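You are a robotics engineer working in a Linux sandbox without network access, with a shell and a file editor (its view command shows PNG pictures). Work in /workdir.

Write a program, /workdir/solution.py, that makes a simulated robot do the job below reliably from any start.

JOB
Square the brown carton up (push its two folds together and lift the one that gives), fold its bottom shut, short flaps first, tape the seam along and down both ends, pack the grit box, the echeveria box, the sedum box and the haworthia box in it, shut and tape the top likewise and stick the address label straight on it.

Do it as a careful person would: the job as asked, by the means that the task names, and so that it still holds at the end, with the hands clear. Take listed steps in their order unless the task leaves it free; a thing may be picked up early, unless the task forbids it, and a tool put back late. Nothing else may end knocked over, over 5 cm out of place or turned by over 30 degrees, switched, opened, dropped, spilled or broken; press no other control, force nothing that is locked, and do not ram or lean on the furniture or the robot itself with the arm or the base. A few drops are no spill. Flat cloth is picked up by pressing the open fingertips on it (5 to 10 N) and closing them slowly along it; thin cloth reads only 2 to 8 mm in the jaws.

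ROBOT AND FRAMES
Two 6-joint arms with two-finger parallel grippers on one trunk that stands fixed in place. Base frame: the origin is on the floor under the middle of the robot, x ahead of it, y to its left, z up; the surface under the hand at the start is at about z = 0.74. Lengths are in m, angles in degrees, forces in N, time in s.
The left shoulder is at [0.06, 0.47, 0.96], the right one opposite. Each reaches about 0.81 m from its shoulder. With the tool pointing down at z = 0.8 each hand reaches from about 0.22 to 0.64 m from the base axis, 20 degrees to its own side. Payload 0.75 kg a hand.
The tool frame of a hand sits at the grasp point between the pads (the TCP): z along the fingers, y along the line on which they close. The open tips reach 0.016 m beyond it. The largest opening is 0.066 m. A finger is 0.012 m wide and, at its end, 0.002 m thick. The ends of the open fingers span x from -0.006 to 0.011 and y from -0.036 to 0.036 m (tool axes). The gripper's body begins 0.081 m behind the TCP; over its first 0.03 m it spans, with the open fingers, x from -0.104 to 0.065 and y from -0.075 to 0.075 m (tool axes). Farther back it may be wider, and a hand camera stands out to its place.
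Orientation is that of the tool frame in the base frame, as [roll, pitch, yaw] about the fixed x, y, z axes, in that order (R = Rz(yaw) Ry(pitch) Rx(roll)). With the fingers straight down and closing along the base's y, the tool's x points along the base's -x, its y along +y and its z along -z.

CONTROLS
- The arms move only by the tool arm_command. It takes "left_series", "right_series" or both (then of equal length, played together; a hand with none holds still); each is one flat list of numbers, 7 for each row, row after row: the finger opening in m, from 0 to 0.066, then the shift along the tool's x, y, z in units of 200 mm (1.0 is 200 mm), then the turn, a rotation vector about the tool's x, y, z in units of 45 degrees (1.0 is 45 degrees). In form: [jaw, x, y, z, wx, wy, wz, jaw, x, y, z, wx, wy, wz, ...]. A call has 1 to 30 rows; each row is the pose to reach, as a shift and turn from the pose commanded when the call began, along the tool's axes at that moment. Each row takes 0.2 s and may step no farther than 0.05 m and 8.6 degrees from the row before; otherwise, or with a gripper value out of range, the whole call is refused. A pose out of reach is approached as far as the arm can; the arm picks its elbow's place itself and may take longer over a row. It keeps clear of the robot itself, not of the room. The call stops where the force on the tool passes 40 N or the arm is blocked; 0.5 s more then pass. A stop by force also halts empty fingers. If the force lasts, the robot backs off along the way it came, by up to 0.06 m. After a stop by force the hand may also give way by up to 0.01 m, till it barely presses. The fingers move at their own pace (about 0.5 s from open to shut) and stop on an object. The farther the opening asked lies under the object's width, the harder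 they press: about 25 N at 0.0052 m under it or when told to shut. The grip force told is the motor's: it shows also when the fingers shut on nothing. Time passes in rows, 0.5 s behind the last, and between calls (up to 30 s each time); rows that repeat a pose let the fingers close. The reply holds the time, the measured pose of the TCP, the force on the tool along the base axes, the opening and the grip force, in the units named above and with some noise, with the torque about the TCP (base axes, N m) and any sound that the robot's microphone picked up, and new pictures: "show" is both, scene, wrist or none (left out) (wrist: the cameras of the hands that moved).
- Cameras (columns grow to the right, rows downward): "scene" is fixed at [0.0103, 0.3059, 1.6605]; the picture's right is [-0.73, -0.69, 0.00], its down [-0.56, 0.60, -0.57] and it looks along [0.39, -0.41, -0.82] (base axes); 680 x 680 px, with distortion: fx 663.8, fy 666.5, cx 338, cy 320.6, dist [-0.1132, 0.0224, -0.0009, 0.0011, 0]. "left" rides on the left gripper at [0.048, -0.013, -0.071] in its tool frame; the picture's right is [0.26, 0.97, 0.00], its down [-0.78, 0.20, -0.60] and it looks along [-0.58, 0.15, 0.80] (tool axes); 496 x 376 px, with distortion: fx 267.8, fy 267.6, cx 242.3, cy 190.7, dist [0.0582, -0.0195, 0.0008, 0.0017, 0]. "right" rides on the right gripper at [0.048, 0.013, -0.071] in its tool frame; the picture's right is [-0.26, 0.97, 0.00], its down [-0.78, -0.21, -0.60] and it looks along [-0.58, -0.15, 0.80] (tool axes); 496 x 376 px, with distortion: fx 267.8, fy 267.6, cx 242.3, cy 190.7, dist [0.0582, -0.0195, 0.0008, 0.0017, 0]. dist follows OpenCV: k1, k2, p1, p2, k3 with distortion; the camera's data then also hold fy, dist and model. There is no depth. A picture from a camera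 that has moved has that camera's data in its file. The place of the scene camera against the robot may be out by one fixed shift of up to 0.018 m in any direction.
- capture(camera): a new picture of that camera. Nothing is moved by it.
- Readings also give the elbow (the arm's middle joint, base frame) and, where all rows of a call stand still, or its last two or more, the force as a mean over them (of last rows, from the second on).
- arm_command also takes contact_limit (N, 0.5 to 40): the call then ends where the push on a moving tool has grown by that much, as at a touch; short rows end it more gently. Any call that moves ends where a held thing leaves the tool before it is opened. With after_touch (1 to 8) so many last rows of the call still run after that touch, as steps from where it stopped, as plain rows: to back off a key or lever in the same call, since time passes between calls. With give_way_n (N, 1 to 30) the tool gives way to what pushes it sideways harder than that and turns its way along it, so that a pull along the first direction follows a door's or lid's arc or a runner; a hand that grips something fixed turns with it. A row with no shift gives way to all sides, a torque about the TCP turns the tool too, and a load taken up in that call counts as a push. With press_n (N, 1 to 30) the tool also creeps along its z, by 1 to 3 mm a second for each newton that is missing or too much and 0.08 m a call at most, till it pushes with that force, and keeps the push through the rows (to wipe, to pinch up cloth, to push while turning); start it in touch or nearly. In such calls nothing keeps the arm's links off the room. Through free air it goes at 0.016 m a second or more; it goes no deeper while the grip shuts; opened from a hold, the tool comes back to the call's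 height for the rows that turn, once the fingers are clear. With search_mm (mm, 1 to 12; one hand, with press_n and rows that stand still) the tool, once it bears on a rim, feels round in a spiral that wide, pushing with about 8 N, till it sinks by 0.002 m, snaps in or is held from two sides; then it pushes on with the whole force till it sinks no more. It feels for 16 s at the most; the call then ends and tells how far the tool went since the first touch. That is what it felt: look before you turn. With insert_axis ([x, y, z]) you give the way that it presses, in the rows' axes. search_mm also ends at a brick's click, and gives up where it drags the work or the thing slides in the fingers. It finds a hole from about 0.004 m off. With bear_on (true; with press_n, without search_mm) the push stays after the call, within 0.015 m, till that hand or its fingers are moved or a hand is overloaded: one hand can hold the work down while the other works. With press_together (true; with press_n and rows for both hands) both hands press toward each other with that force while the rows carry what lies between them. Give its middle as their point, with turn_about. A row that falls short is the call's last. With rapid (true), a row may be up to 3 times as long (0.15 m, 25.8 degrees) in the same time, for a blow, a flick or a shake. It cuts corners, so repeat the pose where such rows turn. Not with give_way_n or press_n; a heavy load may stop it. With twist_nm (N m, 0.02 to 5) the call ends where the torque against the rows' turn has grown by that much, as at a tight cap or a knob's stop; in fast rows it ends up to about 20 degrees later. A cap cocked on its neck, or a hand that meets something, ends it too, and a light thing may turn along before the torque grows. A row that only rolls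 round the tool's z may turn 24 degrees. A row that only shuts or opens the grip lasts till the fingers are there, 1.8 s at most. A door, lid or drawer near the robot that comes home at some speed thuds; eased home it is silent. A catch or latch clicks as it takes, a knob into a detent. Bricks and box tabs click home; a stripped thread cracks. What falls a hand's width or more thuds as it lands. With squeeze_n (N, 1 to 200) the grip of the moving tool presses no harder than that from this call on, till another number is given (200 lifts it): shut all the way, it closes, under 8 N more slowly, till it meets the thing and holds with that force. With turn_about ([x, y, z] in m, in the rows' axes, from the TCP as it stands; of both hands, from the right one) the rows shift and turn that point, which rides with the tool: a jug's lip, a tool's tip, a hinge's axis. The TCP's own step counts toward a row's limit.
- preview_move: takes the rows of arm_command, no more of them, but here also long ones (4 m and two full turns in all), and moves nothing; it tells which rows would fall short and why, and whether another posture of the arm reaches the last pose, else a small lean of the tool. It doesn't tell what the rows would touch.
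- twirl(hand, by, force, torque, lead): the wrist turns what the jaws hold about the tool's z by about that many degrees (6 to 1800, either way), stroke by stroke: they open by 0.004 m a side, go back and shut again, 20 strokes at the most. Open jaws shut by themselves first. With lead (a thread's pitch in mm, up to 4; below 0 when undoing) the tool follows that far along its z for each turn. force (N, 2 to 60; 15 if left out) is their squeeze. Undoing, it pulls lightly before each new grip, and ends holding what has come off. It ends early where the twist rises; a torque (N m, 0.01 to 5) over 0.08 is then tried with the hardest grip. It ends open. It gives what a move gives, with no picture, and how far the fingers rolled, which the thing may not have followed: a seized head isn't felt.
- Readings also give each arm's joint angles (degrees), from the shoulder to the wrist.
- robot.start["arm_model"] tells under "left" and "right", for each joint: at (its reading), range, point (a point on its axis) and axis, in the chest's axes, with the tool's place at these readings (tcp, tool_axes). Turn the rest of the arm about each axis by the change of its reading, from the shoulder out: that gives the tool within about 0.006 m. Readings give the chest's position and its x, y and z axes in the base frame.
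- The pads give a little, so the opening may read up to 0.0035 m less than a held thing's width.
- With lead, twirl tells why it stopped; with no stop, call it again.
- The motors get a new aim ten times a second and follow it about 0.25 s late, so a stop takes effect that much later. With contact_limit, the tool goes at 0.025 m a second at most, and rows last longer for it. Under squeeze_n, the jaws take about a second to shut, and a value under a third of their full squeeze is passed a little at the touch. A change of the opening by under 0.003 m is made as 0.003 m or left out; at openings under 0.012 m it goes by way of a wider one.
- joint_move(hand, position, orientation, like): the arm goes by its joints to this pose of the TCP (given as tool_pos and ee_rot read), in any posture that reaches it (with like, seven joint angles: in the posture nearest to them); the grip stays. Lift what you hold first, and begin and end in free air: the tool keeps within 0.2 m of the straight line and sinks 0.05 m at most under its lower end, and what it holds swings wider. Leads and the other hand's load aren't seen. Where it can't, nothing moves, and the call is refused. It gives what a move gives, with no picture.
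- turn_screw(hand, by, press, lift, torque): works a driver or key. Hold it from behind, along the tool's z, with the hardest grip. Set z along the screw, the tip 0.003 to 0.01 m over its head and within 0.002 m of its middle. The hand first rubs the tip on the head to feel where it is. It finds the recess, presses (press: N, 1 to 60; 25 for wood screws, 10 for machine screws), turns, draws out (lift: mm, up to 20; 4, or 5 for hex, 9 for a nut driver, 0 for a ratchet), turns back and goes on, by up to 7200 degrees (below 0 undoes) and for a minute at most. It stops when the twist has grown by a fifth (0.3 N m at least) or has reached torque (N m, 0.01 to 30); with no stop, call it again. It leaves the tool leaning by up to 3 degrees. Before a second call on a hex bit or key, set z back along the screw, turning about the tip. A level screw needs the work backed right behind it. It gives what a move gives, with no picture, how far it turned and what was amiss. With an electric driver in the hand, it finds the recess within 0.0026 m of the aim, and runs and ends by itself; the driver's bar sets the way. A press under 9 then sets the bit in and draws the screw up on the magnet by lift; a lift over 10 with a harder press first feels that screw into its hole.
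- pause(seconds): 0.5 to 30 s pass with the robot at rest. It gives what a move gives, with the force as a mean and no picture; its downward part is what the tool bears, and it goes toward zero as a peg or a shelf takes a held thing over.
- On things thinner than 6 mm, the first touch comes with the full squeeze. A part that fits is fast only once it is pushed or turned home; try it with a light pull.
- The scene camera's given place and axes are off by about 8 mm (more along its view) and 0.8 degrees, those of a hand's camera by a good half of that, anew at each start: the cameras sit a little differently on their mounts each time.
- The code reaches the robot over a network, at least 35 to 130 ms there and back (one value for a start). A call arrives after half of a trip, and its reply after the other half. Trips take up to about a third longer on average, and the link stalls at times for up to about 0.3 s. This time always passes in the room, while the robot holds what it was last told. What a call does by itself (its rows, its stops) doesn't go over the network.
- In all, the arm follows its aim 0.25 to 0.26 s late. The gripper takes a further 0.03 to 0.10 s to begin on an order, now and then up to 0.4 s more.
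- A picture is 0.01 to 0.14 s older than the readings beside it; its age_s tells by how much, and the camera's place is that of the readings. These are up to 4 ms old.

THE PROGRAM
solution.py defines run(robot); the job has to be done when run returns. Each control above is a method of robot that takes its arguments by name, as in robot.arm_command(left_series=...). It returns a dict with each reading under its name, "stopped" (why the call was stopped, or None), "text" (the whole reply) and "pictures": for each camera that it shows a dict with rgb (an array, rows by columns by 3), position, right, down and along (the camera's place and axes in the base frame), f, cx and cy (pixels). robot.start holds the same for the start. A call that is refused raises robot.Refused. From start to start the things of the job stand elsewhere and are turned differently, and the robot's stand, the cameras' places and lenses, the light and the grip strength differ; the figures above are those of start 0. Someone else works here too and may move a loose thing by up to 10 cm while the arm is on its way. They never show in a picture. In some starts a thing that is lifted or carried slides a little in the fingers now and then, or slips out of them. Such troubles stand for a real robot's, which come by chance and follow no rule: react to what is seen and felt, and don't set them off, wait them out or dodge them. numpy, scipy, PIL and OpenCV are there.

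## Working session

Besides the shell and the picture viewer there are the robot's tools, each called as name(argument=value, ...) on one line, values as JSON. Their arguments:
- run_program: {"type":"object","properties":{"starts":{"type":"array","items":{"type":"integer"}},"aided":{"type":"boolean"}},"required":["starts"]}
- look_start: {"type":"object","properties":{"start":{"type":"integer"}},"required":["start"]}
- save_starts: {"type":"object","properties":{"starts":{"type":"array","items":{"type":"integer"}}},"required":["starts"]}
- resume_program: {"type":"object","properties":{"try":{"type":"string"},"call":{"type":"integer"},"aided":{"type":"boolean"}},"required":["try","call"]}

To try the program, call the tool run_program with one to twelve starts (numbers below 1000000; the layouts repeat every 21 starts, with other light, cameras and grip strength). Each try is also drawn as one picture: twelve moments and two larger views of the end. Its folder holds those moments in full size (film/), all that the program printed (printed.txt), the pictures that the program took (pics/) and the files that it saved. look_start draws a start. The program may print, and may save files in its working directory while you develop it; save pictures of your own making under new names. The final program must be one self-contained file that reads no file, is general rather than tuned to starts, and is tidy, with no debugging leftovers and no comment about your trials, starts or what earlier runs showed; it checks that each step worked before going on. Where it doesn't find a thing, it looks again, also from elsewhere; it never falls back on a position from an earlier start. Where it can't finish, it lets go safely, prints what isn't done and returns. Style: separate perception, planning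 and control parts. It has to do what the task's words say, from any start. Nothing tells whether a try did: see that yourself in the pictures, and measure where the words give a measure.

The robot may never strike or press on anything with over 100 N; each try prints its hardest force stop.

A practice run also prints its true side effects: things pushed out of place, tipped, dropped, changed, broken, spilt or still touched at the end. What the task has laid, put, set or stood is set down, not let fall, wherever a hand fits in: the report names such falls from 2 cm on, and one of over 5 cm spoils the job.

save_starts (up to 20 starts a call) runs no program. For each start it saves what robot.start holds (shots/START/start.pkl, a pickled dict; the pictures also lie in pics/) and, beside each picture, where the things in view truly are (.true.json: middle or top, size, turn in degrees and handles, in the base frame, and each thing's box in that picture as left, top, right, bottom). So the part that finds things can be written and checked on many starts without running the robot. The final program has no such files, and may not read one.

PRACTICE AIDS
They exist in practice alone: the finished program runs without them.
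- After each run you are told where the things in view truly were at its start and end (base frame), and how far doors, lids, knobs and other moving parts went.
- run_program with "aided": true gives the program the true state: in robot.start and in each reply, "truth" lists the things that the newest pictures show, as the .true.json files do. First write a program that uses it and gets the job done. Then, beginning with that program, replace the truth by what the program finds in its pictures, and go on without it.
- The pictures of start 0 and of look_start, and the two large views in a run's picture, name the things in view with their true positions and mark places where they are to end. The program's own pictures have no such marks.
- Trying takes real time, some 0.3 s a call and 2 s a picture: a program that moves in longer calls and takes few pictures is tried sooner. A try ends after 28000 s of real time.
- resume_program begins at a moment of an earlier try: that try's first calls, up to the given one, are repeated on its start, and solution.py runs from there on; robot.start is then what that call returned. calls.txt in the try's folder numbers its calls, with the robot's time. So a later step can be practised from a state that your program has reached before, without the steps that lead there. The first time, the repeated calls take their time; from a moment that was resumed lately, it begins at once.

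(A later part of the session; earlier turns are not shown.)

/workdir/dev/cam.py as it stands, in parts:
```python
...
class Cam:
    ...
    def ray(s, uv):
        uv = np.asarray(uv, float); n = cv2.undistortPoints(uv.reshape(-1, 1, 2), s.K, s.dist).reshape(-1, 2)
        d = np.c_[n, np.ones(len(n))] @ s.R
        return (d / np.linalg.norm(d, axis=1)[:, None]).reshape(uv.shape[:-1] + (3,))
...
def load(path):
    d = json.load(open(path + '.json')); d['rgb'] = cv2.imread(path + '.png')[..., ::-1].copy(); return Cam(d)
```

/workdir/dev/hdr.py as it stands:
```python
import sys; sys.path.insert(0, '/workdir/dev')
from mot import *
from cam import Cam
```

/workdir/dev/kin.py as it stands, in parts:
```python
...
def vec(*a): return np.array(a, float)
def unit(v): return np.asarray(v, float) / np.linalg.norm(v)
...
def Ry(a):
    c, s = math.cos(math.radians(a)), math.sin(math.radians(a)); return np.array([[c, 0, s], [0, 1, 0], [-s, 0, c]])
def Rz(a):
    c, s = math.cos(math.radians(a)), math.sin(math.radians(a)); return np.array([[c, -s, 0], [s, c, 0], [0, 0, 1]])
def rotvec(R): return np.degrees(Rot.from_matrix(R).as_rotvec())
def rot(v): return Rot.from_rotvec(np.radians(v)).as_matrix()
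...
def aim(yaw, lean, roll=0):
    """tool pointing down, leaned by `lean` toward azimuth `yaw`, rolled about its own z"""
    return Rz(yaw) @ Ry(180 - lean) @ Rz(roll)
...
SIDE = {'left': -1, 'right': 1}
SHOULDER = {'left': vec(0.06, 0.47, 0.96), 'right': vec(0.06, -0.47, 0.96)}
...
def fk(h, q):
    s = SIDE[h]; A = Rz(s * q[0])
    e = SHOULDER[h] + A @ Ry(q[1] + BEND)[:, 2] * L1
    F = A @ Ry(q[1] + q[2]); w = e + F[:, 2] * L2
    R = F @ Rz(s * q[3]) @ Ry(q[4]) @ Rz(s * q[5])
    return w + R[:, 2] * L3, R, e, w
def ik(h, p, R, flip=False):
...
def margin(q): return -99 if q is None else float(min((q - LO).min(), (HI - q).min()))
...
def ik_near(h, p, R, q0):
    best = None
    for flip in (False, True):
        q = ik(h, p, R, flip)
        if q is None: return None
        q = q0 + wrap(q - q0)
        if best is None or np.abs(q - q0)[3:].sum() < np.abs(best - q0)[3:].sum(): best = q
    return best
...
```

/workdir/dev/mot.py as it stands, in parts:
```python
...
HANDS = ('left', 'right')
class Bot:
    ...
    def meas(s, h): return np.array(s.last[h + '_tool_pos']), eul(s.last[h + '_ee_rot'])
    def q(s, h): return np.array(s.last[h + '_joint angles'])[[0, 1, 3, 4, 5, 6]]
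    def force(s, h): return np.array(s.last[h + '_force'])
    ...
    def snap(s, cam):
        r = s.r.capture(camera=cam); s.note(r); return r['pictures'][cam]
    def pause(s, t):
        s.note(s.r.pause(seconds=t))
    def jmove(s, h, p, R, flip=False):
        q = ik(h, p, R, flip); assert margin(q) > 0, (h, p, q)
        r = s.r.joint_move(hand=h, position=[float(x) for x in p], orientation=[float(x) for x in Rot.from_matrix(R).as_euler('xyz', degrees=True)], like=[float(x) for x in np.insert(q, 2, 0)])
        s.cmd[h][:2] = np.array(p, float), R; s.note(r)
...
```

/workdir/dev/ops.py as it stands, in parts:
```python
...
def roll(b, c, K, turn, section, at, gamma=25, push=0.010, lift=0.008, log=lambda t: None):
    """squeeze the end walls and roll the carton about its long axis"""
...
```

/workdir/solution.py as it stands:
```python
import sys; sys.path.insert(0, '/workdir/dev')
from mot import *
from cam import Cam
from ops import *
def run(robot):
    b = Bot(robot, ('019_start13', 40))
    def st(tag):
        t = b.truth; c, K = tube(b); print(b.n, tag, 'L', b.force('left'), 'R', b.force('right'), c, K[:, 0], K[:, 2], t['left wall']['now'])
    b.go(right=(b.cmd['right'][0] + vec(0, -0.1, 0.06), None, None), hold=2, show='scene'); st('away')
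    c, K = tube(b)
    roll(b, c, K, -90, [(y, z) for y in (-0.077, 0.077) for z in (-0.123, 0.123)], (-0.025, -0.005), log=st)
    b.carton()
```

resume_program(try="019_start13", call=40, aided=true)

```text
start 13: the program ran to its end; ended at 153 s after 10 calls; force stops 0; side effects: plant carton back is still touched; picture: runs/021_start13/film.png
truly, at the start (base frame, m): brown carton middle [0.43, -0.155, 0.742], turned -90.0 degrees; grit box middle [0.615, -0.047, 0.756], turned 151.0 degrees; brown carton inside top [0.388, -0.155, 0.818], turned -90.0 degrees; echeveria box middle [0.28, 0.183, 0.76], turned 100.0 degrees; sedum box middle [0.469, 0.041, 0.76], turned 115.0 degrees; haworthia box middle [0.427, 0.211, 0.76], turned -160.0 degrees; address label middle [0.578, 0.07, 0.815], turned -90.0 degrees; brown carton left bottom flap middle [0.348, -0.12, 0.748], turned to 0.0 degrees (shut 90.0, open 0.0); brown carton front bottom flap middle [0.344, -0.155, 0.742], turned to 0.0 degrees (shut 90.0, open 0.0); brown carton left wall middle [0.43, -0.12, 0.748], turned to 2.0 degrees (shut 90.0, open 0.0); brown carton left top flap middle [0.512, -0.12, 0.748], turned to 0.0 degrees (shut 90.0, open 0.0); brown carton back bottom flap middle [0.344, -0.305, 0.751], turned to 0.0 degrees (shut 90.0, open 0.0); brown carton front top flap middle [0.516, -0.155, 0.742], turned to 0.0 degrees (shut 90.0, open 0.0); brown carton back wall middle [0.43, -0.305, 0.751], turned to 178.0 degrees (shut 90.0, open 0.0); brown carton right bottom flap middle [0.347, -0.34, 0.744], turned to -0.0 degrees (shut 90.0, open 0.0); brown carton right wall middle [0.43, -0.34, 0.744], turned to 2.0 degrees (shut 90.0, open 0.0)
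truly, at the end (base frame, m): brown carton middle [0.432, -0.126, 0.744], turned -91.0 degrees; grit box middle [0.615, -0.047, 0.756], turned 151.0 degrees; echeveria box middle [0.28, 0.183, 0.76], turned 100.0 degrees; haworthia box middle [0.427, 0.211, 0.76], turned -160.0 degrees; address label middle [0.578, 0.07, 0.815], turned -90.0 degrees; brown carton right wall middle [0.434, -0.229, 0.821], turned to 96.2 degrees (shut 90.0, open 0.0); brown carton right top flap middle [0.516, -0.231, 0.816], turned to 0.2 degrees (shut 90.0, open 0.0); brown carton left wall middle [0.438, -0.006, 0.82], turned to 96.2 degrees (shut 90.0, open 0.0); brown carton right bottom flap middle [0.352, -0.228, 0.825], turned to 0.0 degrees (shut 90.0, open 0.0); brown carton left top flap middle [0.52, -0.012, 0.816], turned to 7.7 degrees (shut 90.0, open 0.0); brown carton back wall middle [0.44, -0.11, 0.897], turned to 83.8 degrees (shut 90.0, open 0.0); brown carton back top flap middle [0.527, -0.111, 0.894], turned to -2.7 degrees (shut 90.0, open 0.0); brown carton back bottom flap middle [0.354, -0.108, 0.902], turned to 0.0 degrees (shut 90.0, open 0.0); brown carton front top flap middle [0.518, -0.127, 0.742], turned to 3.2 degrees (shut 90.0, open 0.0); label feeder middle [0.611, 0.07, 0.777], turned -90.0 degrees; brown carton front bottom flap middle [0.346, -0.124, 0.75], turned to 1.2 degrees (shut 90.0, open 0.0)
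truly, parts that move: brown carton left bottom flap turns from 90 (shut) to 0 (open) degrees: 0 at the start, 0 to 0 on the way, -0 at the end; brown carton front bottom flap turns from 90 (shut) to 0 (open) degrees: 0 at the start, 0 to 1.3 on the way, 1.2 at the end; brown carton left wall turns from 90 (shut) to 0 (open) degrees: 2 at the start, 2 to 96.2 on the way, 96.2 at the end; brown carton left top flap turns from 90 (shut) to 0 (open) degrees: 0 at the start, 0 to 7.7 on the way, 7.7 at the end; brown carton back bottom flap turns from 90 (shut) to 0 (open) degrees: 0 at the start, 0 to 0 on the way, 0 at the end; brown carton front top flap turns from 90 (shut) to 0 (open) degrees: 0 at the start, 0 to 3.2 on the way, 3.2 at the end; brown carton back wall turns from 90 (shut) to 0 (open) degrees: 178 at the start, 83.8 to 178 on the way, 83.8 at the end; brown carton right bottom flap turns from 90 (shut) to 0 (open) degrees: -0 at the start, -0 to -0 on the way, 0 at the end
41 away L [ 0.2 -1.1  0.1] R [ 4.6  1.2 -0.6] [ 0.427 -0.133  0.819] [-0.0808 -0.9967  0.    ] [ 0.9967 -0.0808  0.    ] 89.0
left 1 [(-121.83310000235235, np.float64(28.565143389098807), array([ 38.7394,  26.4337, 103.7008, 113.9232,  39.6182, 179.2671])), (6.675744506561571, np.float64(28.565143389098807), array([ 38.7394,  26.4337, 103.7008, -66.0768, -39.6182,  -0.7329]))]
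right 1 [(-92.0508278594009, np.float64(23.565602015694907), array([  1.2634,   6.5778, 137.3887,  99.1277,  61.8803, 169.676 ])), (21.78467724283334, np.float64(23.565602015694935), array([  1.2634,   6.5778, 137.3887, -80.8723, -61.8803, -10.324 ]))]
44 beside L [-4.4  3.1  3.3] R [-2.5  0.6  3.2] [ 0.427 -0.133  0.819] [-0.0808 -0.9967  0.    ] [ 0.9967 -0.0808  0.    ] 89.0
   call 45 {'stopped': "stopped in row 8 (right hand): the force on the tool changed by as much as was asked; the commanded pose now lies on the row's line, as far along as the tool got"}
45 touch L [ 1.9 -1.9 -2. ] R [ 1.   0.7 -0.7] [ 0.4275 -0.1285  0.819 ] [-0.0849 -0.9964  0.    ] [ 0.9964 -0.0849  0.    ] 89.1
gap 0.013373959688779677
46 squeeze L [ 1.4  3.5 -3.2] R [-1.8 -4.9 -2.3] [ 0.4275 -0.1285  0.819 ] [-0.0849 -0.9964  0.    ] [ 0.9964 -0.0849  0.    ] 89.0
47 half L [-5.4  4.   1.1] R [-4.3  0.2  0.9] [ 0.431  -0.1275  0.819 ] [-0.0179 -0.9998  0.    ] [ 0.9998 -0.0179 -0.    ] 88.8
48 turned L [-5.2  4.6 20.8] R [-9.4 -4.4 12.6] [ 0.4315 -0.131   0.819 ] [-0.0223 -0.9998  0.    ] [ 0.9997 -0.0223 -0.01  ] 86.1
49 down L [-7.5  8.  23.9] R [-12.1  -8.8  23.4] [ 0.432  -0.1315  0.819 ] [-0.0179 -0.9998  0.    ] [ 0.9998 -0.0179 -0.01  ] 85.7
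50 free L [ 4.6 -1.9 25.1] R [ 0.9 -0.4  1.2] [ 0.436  -0.1175  0.8205] [-0.0179 -0.9998  0.0045] [ 0.9986 -0.0181 -0.0499] 96.2
    carton [0.432, -0.126, 0.744] -91.0 3  bbf=0 btf=-2 bw=83 fbf=1 ftf=3 ltf=7 lw=96 rbf=0 rtf=0 rw=96
```

```bash
cd /workdir
cat > dev/collect.py <<'EOF'
from mot import *
import cv2
CAM = {'left': (vec(0.048, -0.013, -0.071), vec(-0.58, 0.15, 0.80)), 'right': (vec(0.048, 0.013, -0.071), vec(-0.58, -0.15, 0.80))}
def samples(h, n, rng):
    out = []
    while len(out) < n:
        p = vec(rng.uniform(0.28, 0.55), rng.uniform(-0.05, 0.35) if h == 'left' else rng.uniform(-0.45, 0.0), rng.uniform(0.93, 1.08))
        R = aim(rng.uniform(-120, 120), rng.uniform(0, 75), rng.uniform(-180, 180)); f = rng.random() < 0.35
        q = ik(h, p, R, f)
        if margin(q) < 10 or abs(q[4]) < 15: continue
        c = p + R @ CAM[h][0]; a = R @ unit(CAM[h][1] + vec(-0.25, 0, 0))
        tgt = [vec(0.52, 0.12, 0.77)] if h == 'left' else [vec(0.55, 0.05, 0.77), vec(0.78, -0.2, 0.85)]
        if max(a @ unit(t - c) for t in tgt) < math.cos(math.radians(22)): continue
        out.append((p, R, f, q))
    order = [out.pop(0)]
    while out:
        i = int(np.argmin([np.abs(o[3] - order[-1][3]).max() for o in out])); order.append(out.pop(i))
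    return order
def collect(robot, n, seed):
    b = Bot(robot); rng = np.random.default_rng(seed); D = []
    def keep(name, pic):
        D.append(dict(cam=name, pic=pic, read={k: v for k, v in b.last.items() if k not in ('pictures', 'text', 'truth')}))
    for k, pic in robot.start['pictures'].items(): keep(k, pic)
    park = {h: (vec(0.3, -SIDE[h] * 0.45, 1.1), aim(0, 10)) for h in HANDS}
    for h in HANDS: b.jmove(h, *park[h])
    keep('scene', b.snap('scene'))
    for h in HANDS:
        for p, R, f, q in samples(h, n, rng):
            try: b.jmove(h, p, R, f)
            except robot.Refused as e: print('refused', str(e)[:100]); continue
            b.pause(0.5); keep(h, b.snap(h))
        b.jmove(h, *park[h])
    pickle.dump(dict(D=D, truth=b.truth), open('data.pkl', 'wb')); print(len(D))
EOF
cat dev/hdr.py > solution.py; cat >> solution.py <<'EOF'
from collect import collect
def run(robot): collect(robot, 36, 1)
EOF
```

```text
(no output)
```

run_program(starts=[13], aided=true)

```text
start 13: the program ran to its end; ended at 213 s after 221 calls; force stops 0; side effects: none; picture: runs/022_start13/film.png
truly, at the start (base frame, m): brown carton middle [0.43, -0.155, 0.742], turned -90.0 degrees; grit box middle [0.615, -0.047, 0.756], turned 151.0 degrees; brown carton inside top [0.388, -0.155, 0.818], turned -90.0 degrees; echeveria box middle [0.28, 0.183, 0.76], turned 100.0 degrees; sedum box middle [0.469, 0.041, 0.76], turned 115.0 degrees; haworthia box middle [0.427, 0.211, 0.76], turned -160.0 degrees; address label middle [0.578, 0.07, 0.815], turned -90.0 degrees; brown carton left bottom flap middle [0.348, -0.12, 0.748], turned to 0.0 degrees (shut 90.0, open 0.0); brown carton front bottom flap middle [0.344, -0.155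, 0.742], turned to 0.0 degrees (shut 90.0, open 0.0); brown carton left wall middle [0.43, -0.12, 0.748], turned to 2.0 degrees (shut 90.0, open 0.0); brown carton left top flap middle [0.512, -0.12, 0.748], turned to 0.0 degrees (shut 90.0, open 0.0); brown carton back bottom flap middle [0.344, -0.305, 0.751], turned to 0.0 degrees (shut 90.0, open 0.0); brown carton front top flap middle [0.516, -0.155, 0.742], turned to 0.0 degrees (shut 90.0, open 0.0); brown carton back wall middle [0.43, -0.305, 0.751], turned to 178.0 degrees (shut 90.0, open 0.0); brown carton right bottom flap middle [0.347, -0.34, 0.744], turned to -0.0 degrees (shut 90.0, open 0.0); brown carton right wall middle [0.43, -0.34, 0.744], turned to 2.0 degrees (shut 90.0, open 0.0)
truly, at the end (base frame, m): brown carton middle [0.43, -0.155, 0.742], turned -90.0 degrees; grit box middle [0.615, -0.047, 0.756], turned 151.0 degrees; echeveria box middle [0.28, 0.183, 0.76], turned 100.0 degrees; sedum box middle [0.469, 0.041, 0.76], turned 115.0 degrees; haworthia box middle [0.427, 0.211, 0.76], turned -160.0 degrees; address label middle [0.578, 0.07, 0.815], turned -90.0 degrees; brown carton right bottom flap middle [0.347, -0.34, 0.744], turned to -0.0 degrees (shut 90.0, open 0.0); brown carton back bottom flap middle [0.344, -0.305, 0.751], turned to 0.0 degrees (shut 90.0, open 0.0); brown carton right wall middle [0.43, -0.34, 0.744], turned to 2.0 degrees (shut 90.0, open 0.0); red tape gun middle [0.469, -0.556, 0.769], turned 10.0 degrees; brown carton back wall middle [0.43, -0.305, 0.751], turned to 178.0 degrees (shut 90.0, open 0.0); brown carton right top flap middle [0.512, -0.34, 0.744], turned to -0.0 degrees (shut 90.0, open 0.0); brown carton back top flap middle [0.516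, -0.305, 0.751], turned to 0.0 degrees (shut 90.0, open 0.0)
truly, parts that move: brown carton left bottom flap turns from 90 (shut) to 0 (open) degrees: 0 at the start, 0 to 0 on the way, 0 at the end; brown carton front bottom flap turns from 90 (shut) to 0 (open) degrees: 0 at the start, 0 to 0 on the way, 0 at the end; brown carton left wall turns from 90 (shut) to 0 (open) degrees: 2 at the start, 2 to 2 on the way, 2 at the end; brown carton left top flap turns from 90 (shut) to 0 (open) degrees: 0 at the start, 0 to 0 on the way, 0 at the end; brown carton back bottom flap turns from 90 (shut) to 0 (open) degrees: 0 at the start, 0 to 0 on the way, 0 at the end; brown carton front top flap turns from 90 (shut) to 0 (open) degrees: 0 at the start, 0 to 0 on the way, 0 at the end; brown carton back wall turns from 90 (shut) to 0 (open) degrees: 178 at the start, 178 to 178 on the way, 178 at the end; brown carton right bottom flap turns from 90 (shut) to 0 (open) degrees: -0 at the start, -0 to -0 on the way, -0 at the end
76
```

```bash
cd /workdir; ls runs/022_start13 | grep -v st_; python3 - <<'E'
import pickle, numpy as np, cv2
d=pickle.load(open('runs/022_start13/data.pkl','rb')); D=d['D']
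print(len(D), D[5]['pic'].keys())
ims=[cv2.resize(x['pic']['rgb'][...,::-1],None,fx=0.5,fy=0.5,interpolation=cv2.INTER_AREA) for x in D if x['cam']!='scene'][2::3][:24]
cv2.imwrite('tmp/m.png',np.vstack([np.hstack(ims[i:i+6]) for i in range(0,24,6)]))
E
```

```text
calls.txt
data.pkl
film
film.png
pics
printed.txt
solution.py
76 dict_keys(['position', 'right', 'down', 'along', 'f', 'cx', 'cy', 'fy', 'dist', 'model', 'age_s', 'rgb'])
```

View /workdir/tmp/m.png

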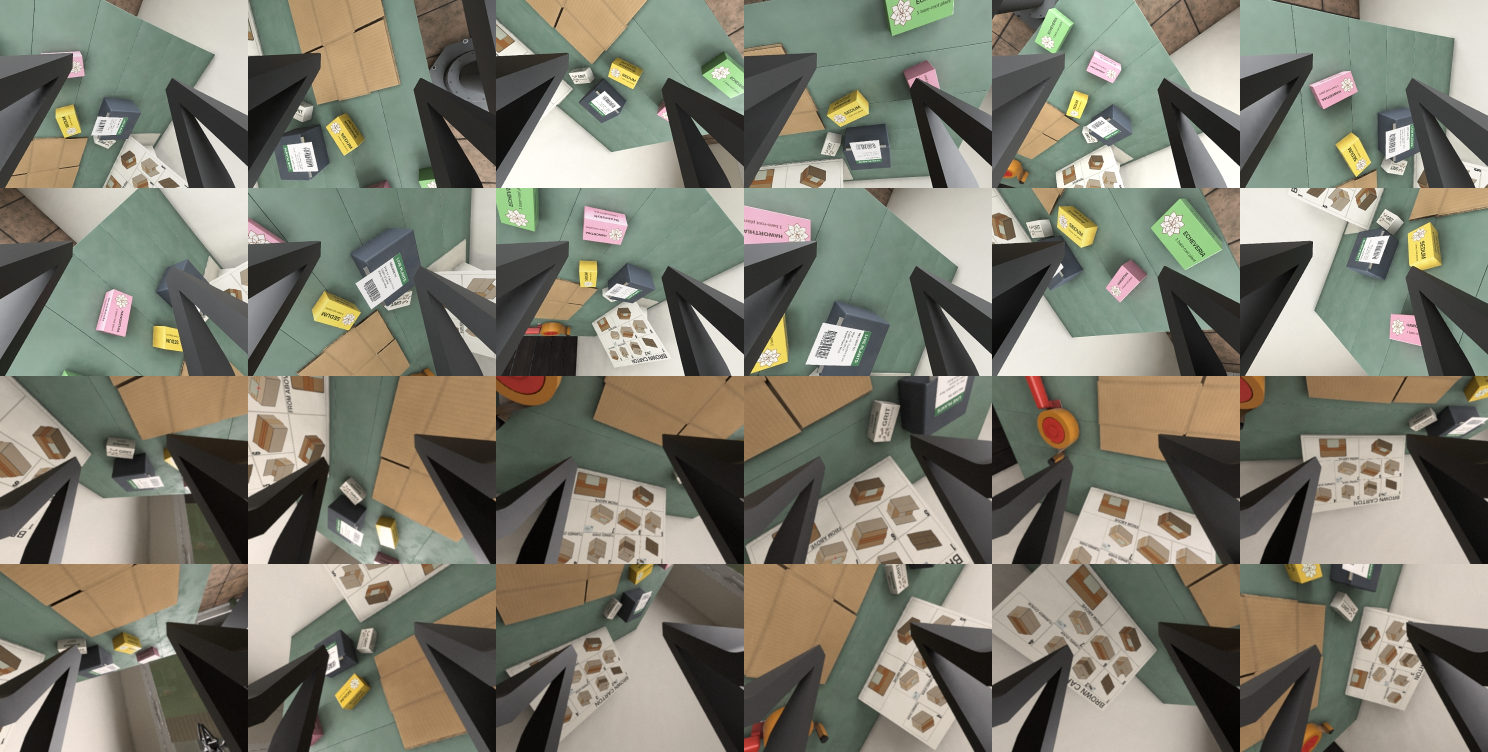

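```bash
cd /workdir; cat > dev/ba.py <<'EOF'
import sys, pickle, time; sys.path.insert(0, '/workdir/dev')
from kin import *
from cam import Cam
import cv2
def features(rgb, mask):
    g = cv2.cvtColor(rgb, cv2.COLOR_RGB2GRAY)
    kp, de = cv2.SIFT_create(contrastThreshold=0.015, enable_precise_upscale=True).detectAndCompute(g, mask)
    de = np.sqrt(de / (de.sum(1, keepdims=True) + 1e-9))
    return np.array([k.pt for k in kp]), de.astype(np.float32)
def prepare(D):
    masks = {}
    for h in ('left', 'right'):
        G = np.array([x['pic']['rgb'].max(2) for x in D if x['cam'] == h], np.float32)
        m = (np.percentile(G, 90, axis=0) < 105).astype(np.uint8)
        masks[h] = 255 * (1 - cv2.dilate(cv2.morphologyEx(m, cv2.MORPH_CLOSE, np.ones((9, 9))), np.ones((11, 11))))
    for x in D:
        x['c'] = Cam(x['pic']); x['uv'], x['de'] = features(x['pic']['rgb'], masks.get(x['cam']))
        x['n'] = x['c'].ray(x['uv']) @ x['c'].R.T
    return masks
def match(a, b):
    S = a['de'] @ b['de'].T; j = S.argmax(1); i = np.arange(len(j)); d = np.sqrt(np.maximum(2 - 2 * np.sort(S, 1)[:, -2:], 0))
    ok = (S.argmax(0)[j] == i) & (d[:, 1] < 0.8 * d[:, 0]); return i[ok], j[ok]
def meet(pa, ra, pb, rb):
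    w = pb - pa; c = (ra * rb).sum(1); da = (ra * w).sum(1); db = (rb * w).sum(1); den = np.maximum(1 - c * c, 1e-9)
    s = (da - c * db) / den; t = (c * da - db) / den; A = pa + ra * s[:, None]; B = pb + rb * t[:, None]
    return (A + B) / 2, np.linalg.norm(A - B, axis=1), s, t
def solve(P, R, X, ci, pi, N, P0, R0, sp=0.02, sr=0.06, its=15, c=1.5):
    """free poses; N: unit rays in camera axes; residual in px of a 270 px lens"""
    T1 = np.cross(N, [0, 1, 0]); T1 /= np.linalg.norm(T1, axis=1)[:, None]; T = np.stack([T1, np.cross(N, T1)], 1) * 270 / 0.5
    nc = len(P)
    for it in range(its):
        v = X[pi] - P[ci]; d = np.linalg.norm(v, axis=1); u = v / d[:, None]; TR = T @ R[ci]
        r = np.einsum('kij,kj->ki', TR, u); e = np.linalg.norm(r, axis=1) * 0.5
        w = 1 / (1 + (e / max(c, 30 * 0.6 ** it)) ** 2)
        Jx = (TR - r[:, :, None] * u[:, None, :]) / d[:, None, None]; Jc = np.concatenate([-Jx, np.cross(TR, u[:, None, :])], 2)
        U = np.zeros((nc, 6, 6)); V = np.zeros((len(X), 3, 3)) + np.eye(3) * 100; gc = np.zeros((nc, 6)); gx = np.zeros((len(X), 3)); W = np.zeros((len(X), nc, 6, 3), np.float64)
        Jw = Jc * w[:, None, None]; Xw = Jx * w[:, None, None]
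        np.add.at(U, ci, Jw.transpose(0, 2, 1) @ Jc); np.add.at(V, pi, Xw.transpose(0, 2, 1) @ Jx); np.add.at(W, (pi, ci), Jw.transpose(0, 2, 1) @ Jx)
        np.add.at(gc, ci, np.einsum('kij,ki->kj', Jw, r)); np.add.at(gx, pi, np.einsum('kij,ki->kj', Xw, r))
        pr = np.c_[(P - P0) / sp ** 2, np.radians([rotvec(a.T @ b) for a, b in zip(R, R0)]) / sr ** 2]; gc += pr; U += np.diag([sp ** -2] * 3 + [sr ** -2] * 3)
        Vi = np.linalg.inv(V); W = W.reshape(len(X), nc * 6, 3); Y = W @ Vi
        H = -Y.transpose(1, 0, 2).reshape(nc * 6, -1) @ W.transpose(1, 0, 2).reshape(nc * 6, -1).T
        for k in range(nc): H[6 * k:6 * k + 6, 6 * k:6 * k + 6] += U[k]
        dc = -np.linalg.solve(H, gc.ravel() - np.einsum('pij,pj->i', Y, gx)); dx = -np.einsum('pij,pj->pi', Vi, gx + np.einsum('pij,i->pj', W, dc)); dc = dc.reshape(nc, 6)
        P = P + dc[:, :3]; R = np.array([a @ rot(np.degrees(x)).T for a, x in zip(R, dc[:, 3:])]); X = X + dx
    return P, R, X, e, H
def run(path):
    d = pickle.load(open(path + '/data.pkl', 'rb')); D = d['D']; D = D[[i for i, x in enumerate(D) if x['cam'] == 'scene'][-1]:]; prepare(D)
    P0 = np.array([x['c'].p for x in D]); R0 = np.array([x['c'].R for x in D]); P, R = P0, R0
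    M = {(a, b): match(D[a], D[b]) for a in range(len(D)) for b in range(a)}
    for tol in (0.06, 0.008, 0.004):
        parent = {}
        def find(k):
            while parent.setdefault(k, k) != k: parent[k] = parent[parent[k]]; k = parent[k]
            return k
        for (a, b), (i, j) in M.items():
            if len(i) < 6: continue
            X, gap, s, t = meet(P[a], D[a]['n'][i] @ R[a], P[b], D[b]['n'][j] @ R[b]); ok = (s > 0.08) & (t > 0.08) & (gap < tol * (s + t)) & (X[:, 2] > 0.6) & (X[:, 0] < 1.2)
            i, j = i[ok], j[ok]
            if tol > 0.02:
                if len(i) < 12: continue
                na, nb = D[a]['n'][i], D[b]['n'][j]; E, m = cv2.findEssentialMat(na[:, :2] / na[:, 2:], nb[:, :2] / nb[:, 2:], np.eye(3), cv2.RANSAC, 0.999, 1 / 270)
                if m is None or m.sum() < 11: continue
                i, j = i[m.ravel() > 0], j[m.ravel() > 0]
            for x, y in zip(i, j): parent[find((a, x))] = find((b, y))
        tr = {}
        for k in list(parent): tr.setdefault(find(k), []).append(k)
        tr = [t for t in tr.values() if len(t) >= 3 and len({a for a, _ in t}) > 0.8 * len(t)]
        ci = np.array([a for t in tr for a, _ in t]); pi = np.array([k for k, t in enumerate(tr) for _ in t]); N = np.array([D[a]['n'][i] for t in tr for a, i in t])
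        r = np.einsum('ki,kij->kj', N, R[ci]); Q = np.eye(3) - r[:, :, None] * r[:, None, :]; A = np.zeros((len(tr), 3, 3)) + np.eye(3) * 1e-3; B = np.zeros((len(tr), 3)) + vec(0.6, 0, 0.78) * 1e-3
        np.add.at(A, pi, Q); np.add.at(B, pi, np.einsum('kij,kj->ki', Q, P[ci])); X = np.linalg.solve(A, B[..., None])[..., 0]
        P, R, X, e, H = solve(P, R, X, ci, pi, N, P0, R0)
        good = np.bincount(ci, e < 1, len(D)).astype(int); print(len(tr), len(ci), 'median px', np.median(e), 'inliers', (e < 1).mean()); 
    print(good)
    pickle.dump(dict(P=P, R=R, P0=P0, R0=R0, X=X, H=H, good=good, obs=(ci, pi, N, e), cam=[x['cam'] for x in D], read=[x['read'] for x in D], truth=d['truth']), open(path + '/ba.pkl', 'wb'))
if __name__ == '__main__': run(sys.argv[1])
EOF
time python3 dev/ba.py runs/022_start13
```

```text
1636 11701 median px 0.41197437703237927 inliers 0.7754892744209897
1618 11682 median px 0.46925254655011733 inliers 0.7160588940249957
1741 12705 median px 0.4330856279914741 inliers 0.7522235340417158
[283  60  80  58  63  46  83  88  63  89  51 135 118  83  67  74  72  48  55  39  48  51  72  91  35 114 122  73  54  69  78  44  63  84  75  53  95 110 128 121 190 182
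 174 218 175 321 229  67 287 181 230 101 241 166 371  89  96 297 142 145 321 178 186  94 184 241 104 309  93 145 188 241 136]
real	0m16.352s
user	0m22.249s
sys	0m0.579s
```

```bash
cd /workdir; cat > dev/fitmodel.py <<'EOF'
import sys, pickle; sys.path.insert(0, '/workdir/dev')
from kin import *
def axes(h, q):
    s = SIDE[h]; p, R, e, w = fk(h, q); A = Rz(s * q[0]); F = A @ Ry(q[1] + q[2])
    ax = np.array([vec(0, 0, s), A[:, 1], A[:, 1], s * F[:, 2], (F @ Rz(s * q[3]))[:, 1], s * R[:, 2]])
    return ax, np.array([SHOULDER[h], SHOULDER[h], e, w, w, w]), p, R, e, w
def gravity(h, q):
    ax, at, p, R, e, w = axes(h, q); S = SHOULDER[h]
    m = [(0.8, S + (e - S) * 0.7, 2), (0.73, e + (w - e) * 0.6, 4), (0.8, w + R @ vec(-0.012, 0, 0.085), 6)]
    return np.array([sum(ax[i] @ np.cross(c - at[i], vec(0, 0, -9.81 * k)) for k, c, n in m if i < n) for i in range(6)])
def load(path):
    B = pickle.load(open(path + '/ba.pkl', 'rb')); n = len(B['P'])
    B['y'] = np.c_[B['P'] - B['P0'], np.radians([rotvec(a.T @ b) for a, b in zip(B['R'], B['R0'])])]
    B['q'] = [None if h == 'scene' else np.array(r[h + '_joint angles'])[[0, 1, 3, 4, 5, 6]] for h, r in zip(B['cam'], B['read'])]
    return B
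def fit(B, terms, noise=(0.0005, 0.002), verbose=True):
    n = len(B['P']); cols = {}
    def add(name, k, tw, sd): cols.setdefault(name, [np.zeros((n, 6)), sd])[0][k] += tw
    for k, h in enumerate(B['cam']):
        c = (B['P0'][k] + B['P'][k]) / 2; I = np.eye(3)
        turn = lambda a, o: np.r_[np.cross(a, c - o), a]
        for i in range(3): add('g t%d' % i, k, np.r_[I[i], 0, 0, 0], 0.05); add('g r%d' % i, k, turn(I[i], vec(0.45, 0, 0.8)), 0.1)
        add('g s', k, np.r_[c - vec(0.45, 0, 0.8), 0, 0, 0], 0.05)
        if h == 'scene':
            for i in range(6): add('scene %d' % i, k, np.eye(6)[i], 0.02)
            continue
        q = B['q'][k]; ax, at, p, R, e, w = axes(h, q); tau = gravity(h, q)
        for i in range(3): add('%s cam t%d' % (h, i), k, np.r_[R[:, i], 0, 0, 0], 0.006); add('%s cam r%d' % (h, i), k, turn(R[:, i], c), 0.1)
        terms(lambda name, tw, sd: add(h + ' ' + name, k, tw, sd), dict(h=h, q=q, ax=ax, at=at, p=p, R=R, e=e, w=w, tau=tau, turn=turn, k=k, B=B))
    A = np.array([c[0].ravel() for c in cols.values()]).T; sd = np.array([c[1] for c in cols.values()])
    C = np.linalg.inv(B['H']); Wn = np.linalg.inv(C + np.diag(np.tile([noise[0] ** 2] * 3 + [noise[1] ** 2] * 3, n))); y = B['y'].ravel()
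    cov = np.linalg.inv(A.T @ Wn @ A + np.diag(sd ** -2.)); x = cov @ A.T @ Wn @ y; r = (y - A @ x); chi = r @ Wn @ r / len(y); r = r.reshape(n, 6)
    for h in ('left', 'right'):
        m = np.array([c == h for c in B['cam']]); print(h, 'rms mm', np.round(r[m, :3].std(0) * 1000, 1), 'deg', np.round(np.degrees(r[m, 3:].std(0)), 2), 'chi2 %.1f' % chi)
    if verbose:
        out = ['%s=%.2f(%.2f)' % (k, *(np.array([v, s]) * (1000 if ' t' in k or k in ('scene 0', 'scene 1', 'scene 2') else 57.3))) for k, v, s in zip(cols, x, np.sqrt(np.diag(cov))) if not k.startswith('g ')]
        for h in ('left', 'right', 'scene'): print(h, ' '.join(o[len(h) + 1:].replace(' ', '_') for o in out if o.startswith(h)))
    return r
def offs(add, s):
    for i in range(6): add('o%d' % (i + 1), s['turn'](s['ax'][i], s['at'][i]), 0.04)
def flex(add, s):
    offs(add, s)
    for i in range(1, 6): add('k%d' % (i + 1), s['turn'](s['ax'][i], s['at'][i]) * s['tau'][i], [0, 0.01, 0.02, 0.1, 0.1, 0.3][i])
def lash(add, s):
    flex(add, s)
    for i in range(3, 6): add('b%d' % (i + 1), s['turn'](s['ax'][i], s['at'][i]) * np.sign(s['tau'][i]), 0.03)
if __name__ == '__main__':
    B = load(sys.argv[1])
    for t in (lambda a, s: 0, offs, flex, lash): print(t.__name__); fit(B, t)
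EOF
python3 dev/fitmodel.py runs/022_start13
```

```text
<lambda>
left rms mm [6.5 8.8 4.1] deg [0.81 0.81 0.62] chi2 60.9
right rms mm [ 5.3 10.1  5.9] deg [1.05 1.71 1.34] chi2 60.9
left cam_t0=-2.29(0.19) cam_r0=-0.96(0.03) cam_t1=6.22(0.14) cam_r1=-0.08(0.02) cam_t2=3.34(0.24) cam_r2=5.19(0.03)
right cam_t0=2.84(0.17) cam_r0=1.12(0.03) cam_t1=-3.74(0.16) cam_r1=1.53(0.03) cam_t2=0.06(0.25) cam_r2=-1.15(0.03)
scene 0=-0.25(1.72) 1=-4.77(1.30) 2=-7.81(1.47) 3=0.66(0.14) 4=0.47(0.15) 5=-0.14(0.13)
offs
left rms mm [0.8 0.9 0.7] deg [0.17 0.15 0.07] chi2 0.6
right rms mm [0.6 0.6 1. ] deg [0.1  0.14 0.1 ] chi2 0.6
left cam_t0=-3.63(0.42) cam_r0=-0.09(0.03) cam_t1=3.97(1.55) cam_r1=-0.14(0.03) cam_t2=5.70(0.32) cam_r2=4.08(1.85) o1=1.03(0.04) o2=-0.08(0.07) o3=-0.11(0.06) o4=-1.46(0.03) o5=-0.95(0.02) o6=0.28(1.85)
right cam_t0=0.56(0.39) cam_r0=-0.06(0.03) cam_t1=1.76(1.38) cam_r1=0.15(0.03) cam_t2=-1.07(0.31) cam_r2=1.40(1.61) o1=0.87(0.04) o2=-0.20(0.06) o3=-0.09(0.06) o4=-3.84(0.03) o5=1.32(0.02) o6=-0.48(1.61)
scene 0=-9.92(1.77) 1=7.01(1.34) 2=-4.82(1.52) 3=-0.09(0.14) 4=-0.35(0.16) 5=-0.10(0.13)
flex
left rms mm [0.8 0.9 0.7] deg [0.17 0.14 0.07] chi2 0.6
right rms mm [0.6 0.6 1. ] deg [0.1  0.13 0.09] chi2 0.6
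left cam_t0=-3.68(0.43) cam_r0=-0.08(0.03) cam_t1=3.75(1.56) cam_r1=-0.14(0.03) cam_t2=5.68(0.36) cam_r2=3.81(1.86) o1=1.06(0.04) o2=-0.03(0.12) o3=-0.16(0.20) o4=-1.44(0.03) o5=-0.96(0.02) o6=0.03(1.86) k2=0.00(0.01) k3=0.02(0.05) k4=-0.03(0.10) k5=-0.06(0.11) k6=0.28(0.65)
right cam_t0=0.48(0.39) cam_r0=-0.07(0.03) cam_t1=1.87(1.38) cam_r1=0.14(0.03) cam_t2=-0.87(0.33) cam_r2=1.55(1.61) o1=0.87(0.04) o2=-0.25(0.10) o3=-0.01(0.26) o4=-3.83(0.03) o5=1.32(0.02) o6=-0.61(1.61) k2=0.01(0.01) k3=-0.01(0.07) k4=0.27(0.09) k5=0.12(0.12) k6=0.15(0.51)
scene 0=-9.63(1.81) 1=7.09(1.34) 2=-5.27(1.55) 3=-0.10(0.14) 4=-0.29(0.16) 5=-0.11(0.13)
lash
left rms mm [0.8 0.9 0.7] deg [0.17 0.14 0.07] chi2 0.6
right rms mm [0.6 0.6 1. ] deg [0.1  0.13 0.09] chi2 0.6
left cam_t0=-3.68(0.43) cam_r0=-0.08(0.03) cam_t1=3.72(1.56) cam_r1=-0.14(0.03) cam_t2=5.68(0.36) cam_r2=3.76(1.86) o1=1.06(0.04) o2=-0.03(0.12) o3=-0.18(0.20) o4=-1.44(0.03) o5=-0.96(0.02) o6=-0.02(1.86) k2=0.00(0.01) k3=0.02(0.05) k4=0.02(0.15) k5=-0.01(0.17) k6=0.41(1.02) b4=-0.02(0.03) b5=-0.01(0.04) b6=-0.01(0.04)
right cam_t0=0.51(0.39) cam_r0=-0.06(0.03) cam_t1=1.80(1.38) cam_r1=0.14(0.03) cam_t2=-0.89(0.33) cam_r2=1.46(1.62) o1=0.87(0.04) o2=-0.25(0.10) o3=0.01(0.27) o4=-3.83(0.03) o5=1.32(0.02) o6=-0.53(1.62) k2=0.01(0.01) k3=-0.01(0.07) k4=0.20(0.13) k5=0.14(0.17) k6=0.73(0.81) b4=0.03(0.03) b5=-0.00(0.03) b6=-0.03(0.04)
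scene 0=-9.62(1.81) 1=7.08(1.34) 2=-5.25(1.55) 3=-0.10(0.14) 4=-0.29(0.16) 5=-0.11(0.13)
```

```bash
cd /workdir
python3 - <<'E'
import pickle, sys, glob
sys.path.insert(0,'dev')
from fitmodel import *
rows=[]; prev={}
for n in range(1,222):
    st=pickle.load(open('runs/022_start13/st_%d.pkl'%n,'rb')); L=st['last']
    for h in ('left','right'):
        q=np.array(L[h+'_joint angles'])[[0,1,3,4,5,6]]; qc=ik_near(h,*st['cmd'][h][:2],q)
        if h in prev and np.abs(qc-prev[h]).max()>5 and n<220:
            L2=pickle.load(open('runs/022_start13/st_%d.pkl'%(n+1),'rb'))['last']; q2=np.array(L2[h+'_joint angles'])[[0,1,3,4,5,6]]
            rows.append((h,q-qc,q2-qc,qc-prev[h],gravity(h,q),np.array(L2[h+'_force']),q))
        prev[h]=qc
for h in ('left','right'):
    r=[x for x in rows if x[0]==h]; E1,E,Dq,T,F,Q=[np.array([x[i] for x in r]) for i in range(1,7)]
    for j in range(6):
        m=np.abs(Dq[:,j])>3; A=np.c_[np.ones(m.sum()),np.sign(Dq[m,j]),T[m,j]]; c=np.linalg.lstsq(A,E[m,j],rcond=None)[0]
        print(h,j+1,'const,sign,grav',c,'res %.2f'%(E[m,j]-A@c).std(),'tau range',T[:,j].min().round(2),T[:,j].max().round(2),'settle %.2f'%np.abs(E1-E)[:,j].mean())
    print('force rms',F.std(0),F.mean(0))
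d=pickle.load(open('runs/022_start13/data.pkl','rb')); x=d['D'][8]; print({k:v for k,v in x['pic'].items() if k!='rgb'}); print([k for k in x['read']])
E
```

```text
left 1 const,sign,grav [ 0.0208 -0.1855  0.    ] res 0.15 tau range 0.0 0.0 settle 0.03
left 2 const,sign,grav [-0.047  -0.6144  0.1761] res 0.14 tau range 2.03 8.74 settle 0.08
left 3 const,sign,grav [-0.1564 -0.4138  0.1706] res 0.13 tau range 2.82 3.94 settle 0.12
left 4 const,sign,grav [-0.0548 -0.1562  0.8346] res 0.15 tau range -0.43 0.46 settle 0.21
left 5 const,sign,grav [ 0.0302 -0.1207  0.4179] res 0.17 tau range -0.59 0.35 settle 0.13
left 6 const,sign,grav [ 0.0136 -0.2278  0.7797] res 0.26 tau range -0.06 0.08 settle 0.11
force rms [3.3899 3.4772 1.3585] [-0.4432  0.8973 -0.6351]
right 1 const,sign,grav [ 0.0064 -0.255   0.    ] res 0.11 tau range 0.0 0.0 settle 0.01
right 2 const,sign,grav [ 0.0175 -0.5715  0.1671] res 0.17 tau range 1.36 8.72 settle 0.07
right 3 const,sign,grav [ 0.4523 -0.3901  0.0077] res 0.12 tau range 3.17 3.97 settle 0.08
right 4 const,sign,grav [ 0.0307 -0.1347  0.5642] res 0.30 tau range -0.55 0.46 settle 0.13
right 5 const,sign,grav [ 0.0111 -0.1453  0.4859] res 0.17 tau range -0.51 0.46 settle 0.12
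right 6 const,sign,grav [-0.1416 -0.3793  1.262 ] res 0.28 tau range -0.08 0.08 settle 0.08
force rms [3.7029 2.9456 1.2823] [-0.3    -0.3    -0.1946]
{'position': array([ 0.3783, -0.0204,  1.0188]), 'right': array([-0.9401, -0.2385, -0.2435]), 'down': array([-0.2518,  0.9674,  0.0245]), 'along': array([ 0.2298,  0.0844, -0.9696]), 'f': 267.8, 'cx': 242.3, 'cy': 190.7, 'fy': 267.6, 'dist': array([ 0.0582, -0.0195,  0.0008,  0.0017,  0.    ]), 'model': 'radial', 'age_s': 0.043}
['stopped', 'time', 'left_tool_pos', 'left_ee_rot', 'left_force', 'left_moment', 'left_grip_width', 'left_grasp_force', 'left_joint angles', 'left_elbow', 'right_tool_pos', 'right_ee_rot', 'right_force', 'right_moment', 'right_grip_width', 'right_grasp_force', 'right_joint angles', 'right_elbow', 'chest position', 'chest axes', 'arm_model', 'taken', 'left_mean force', 'right_mean force']
```

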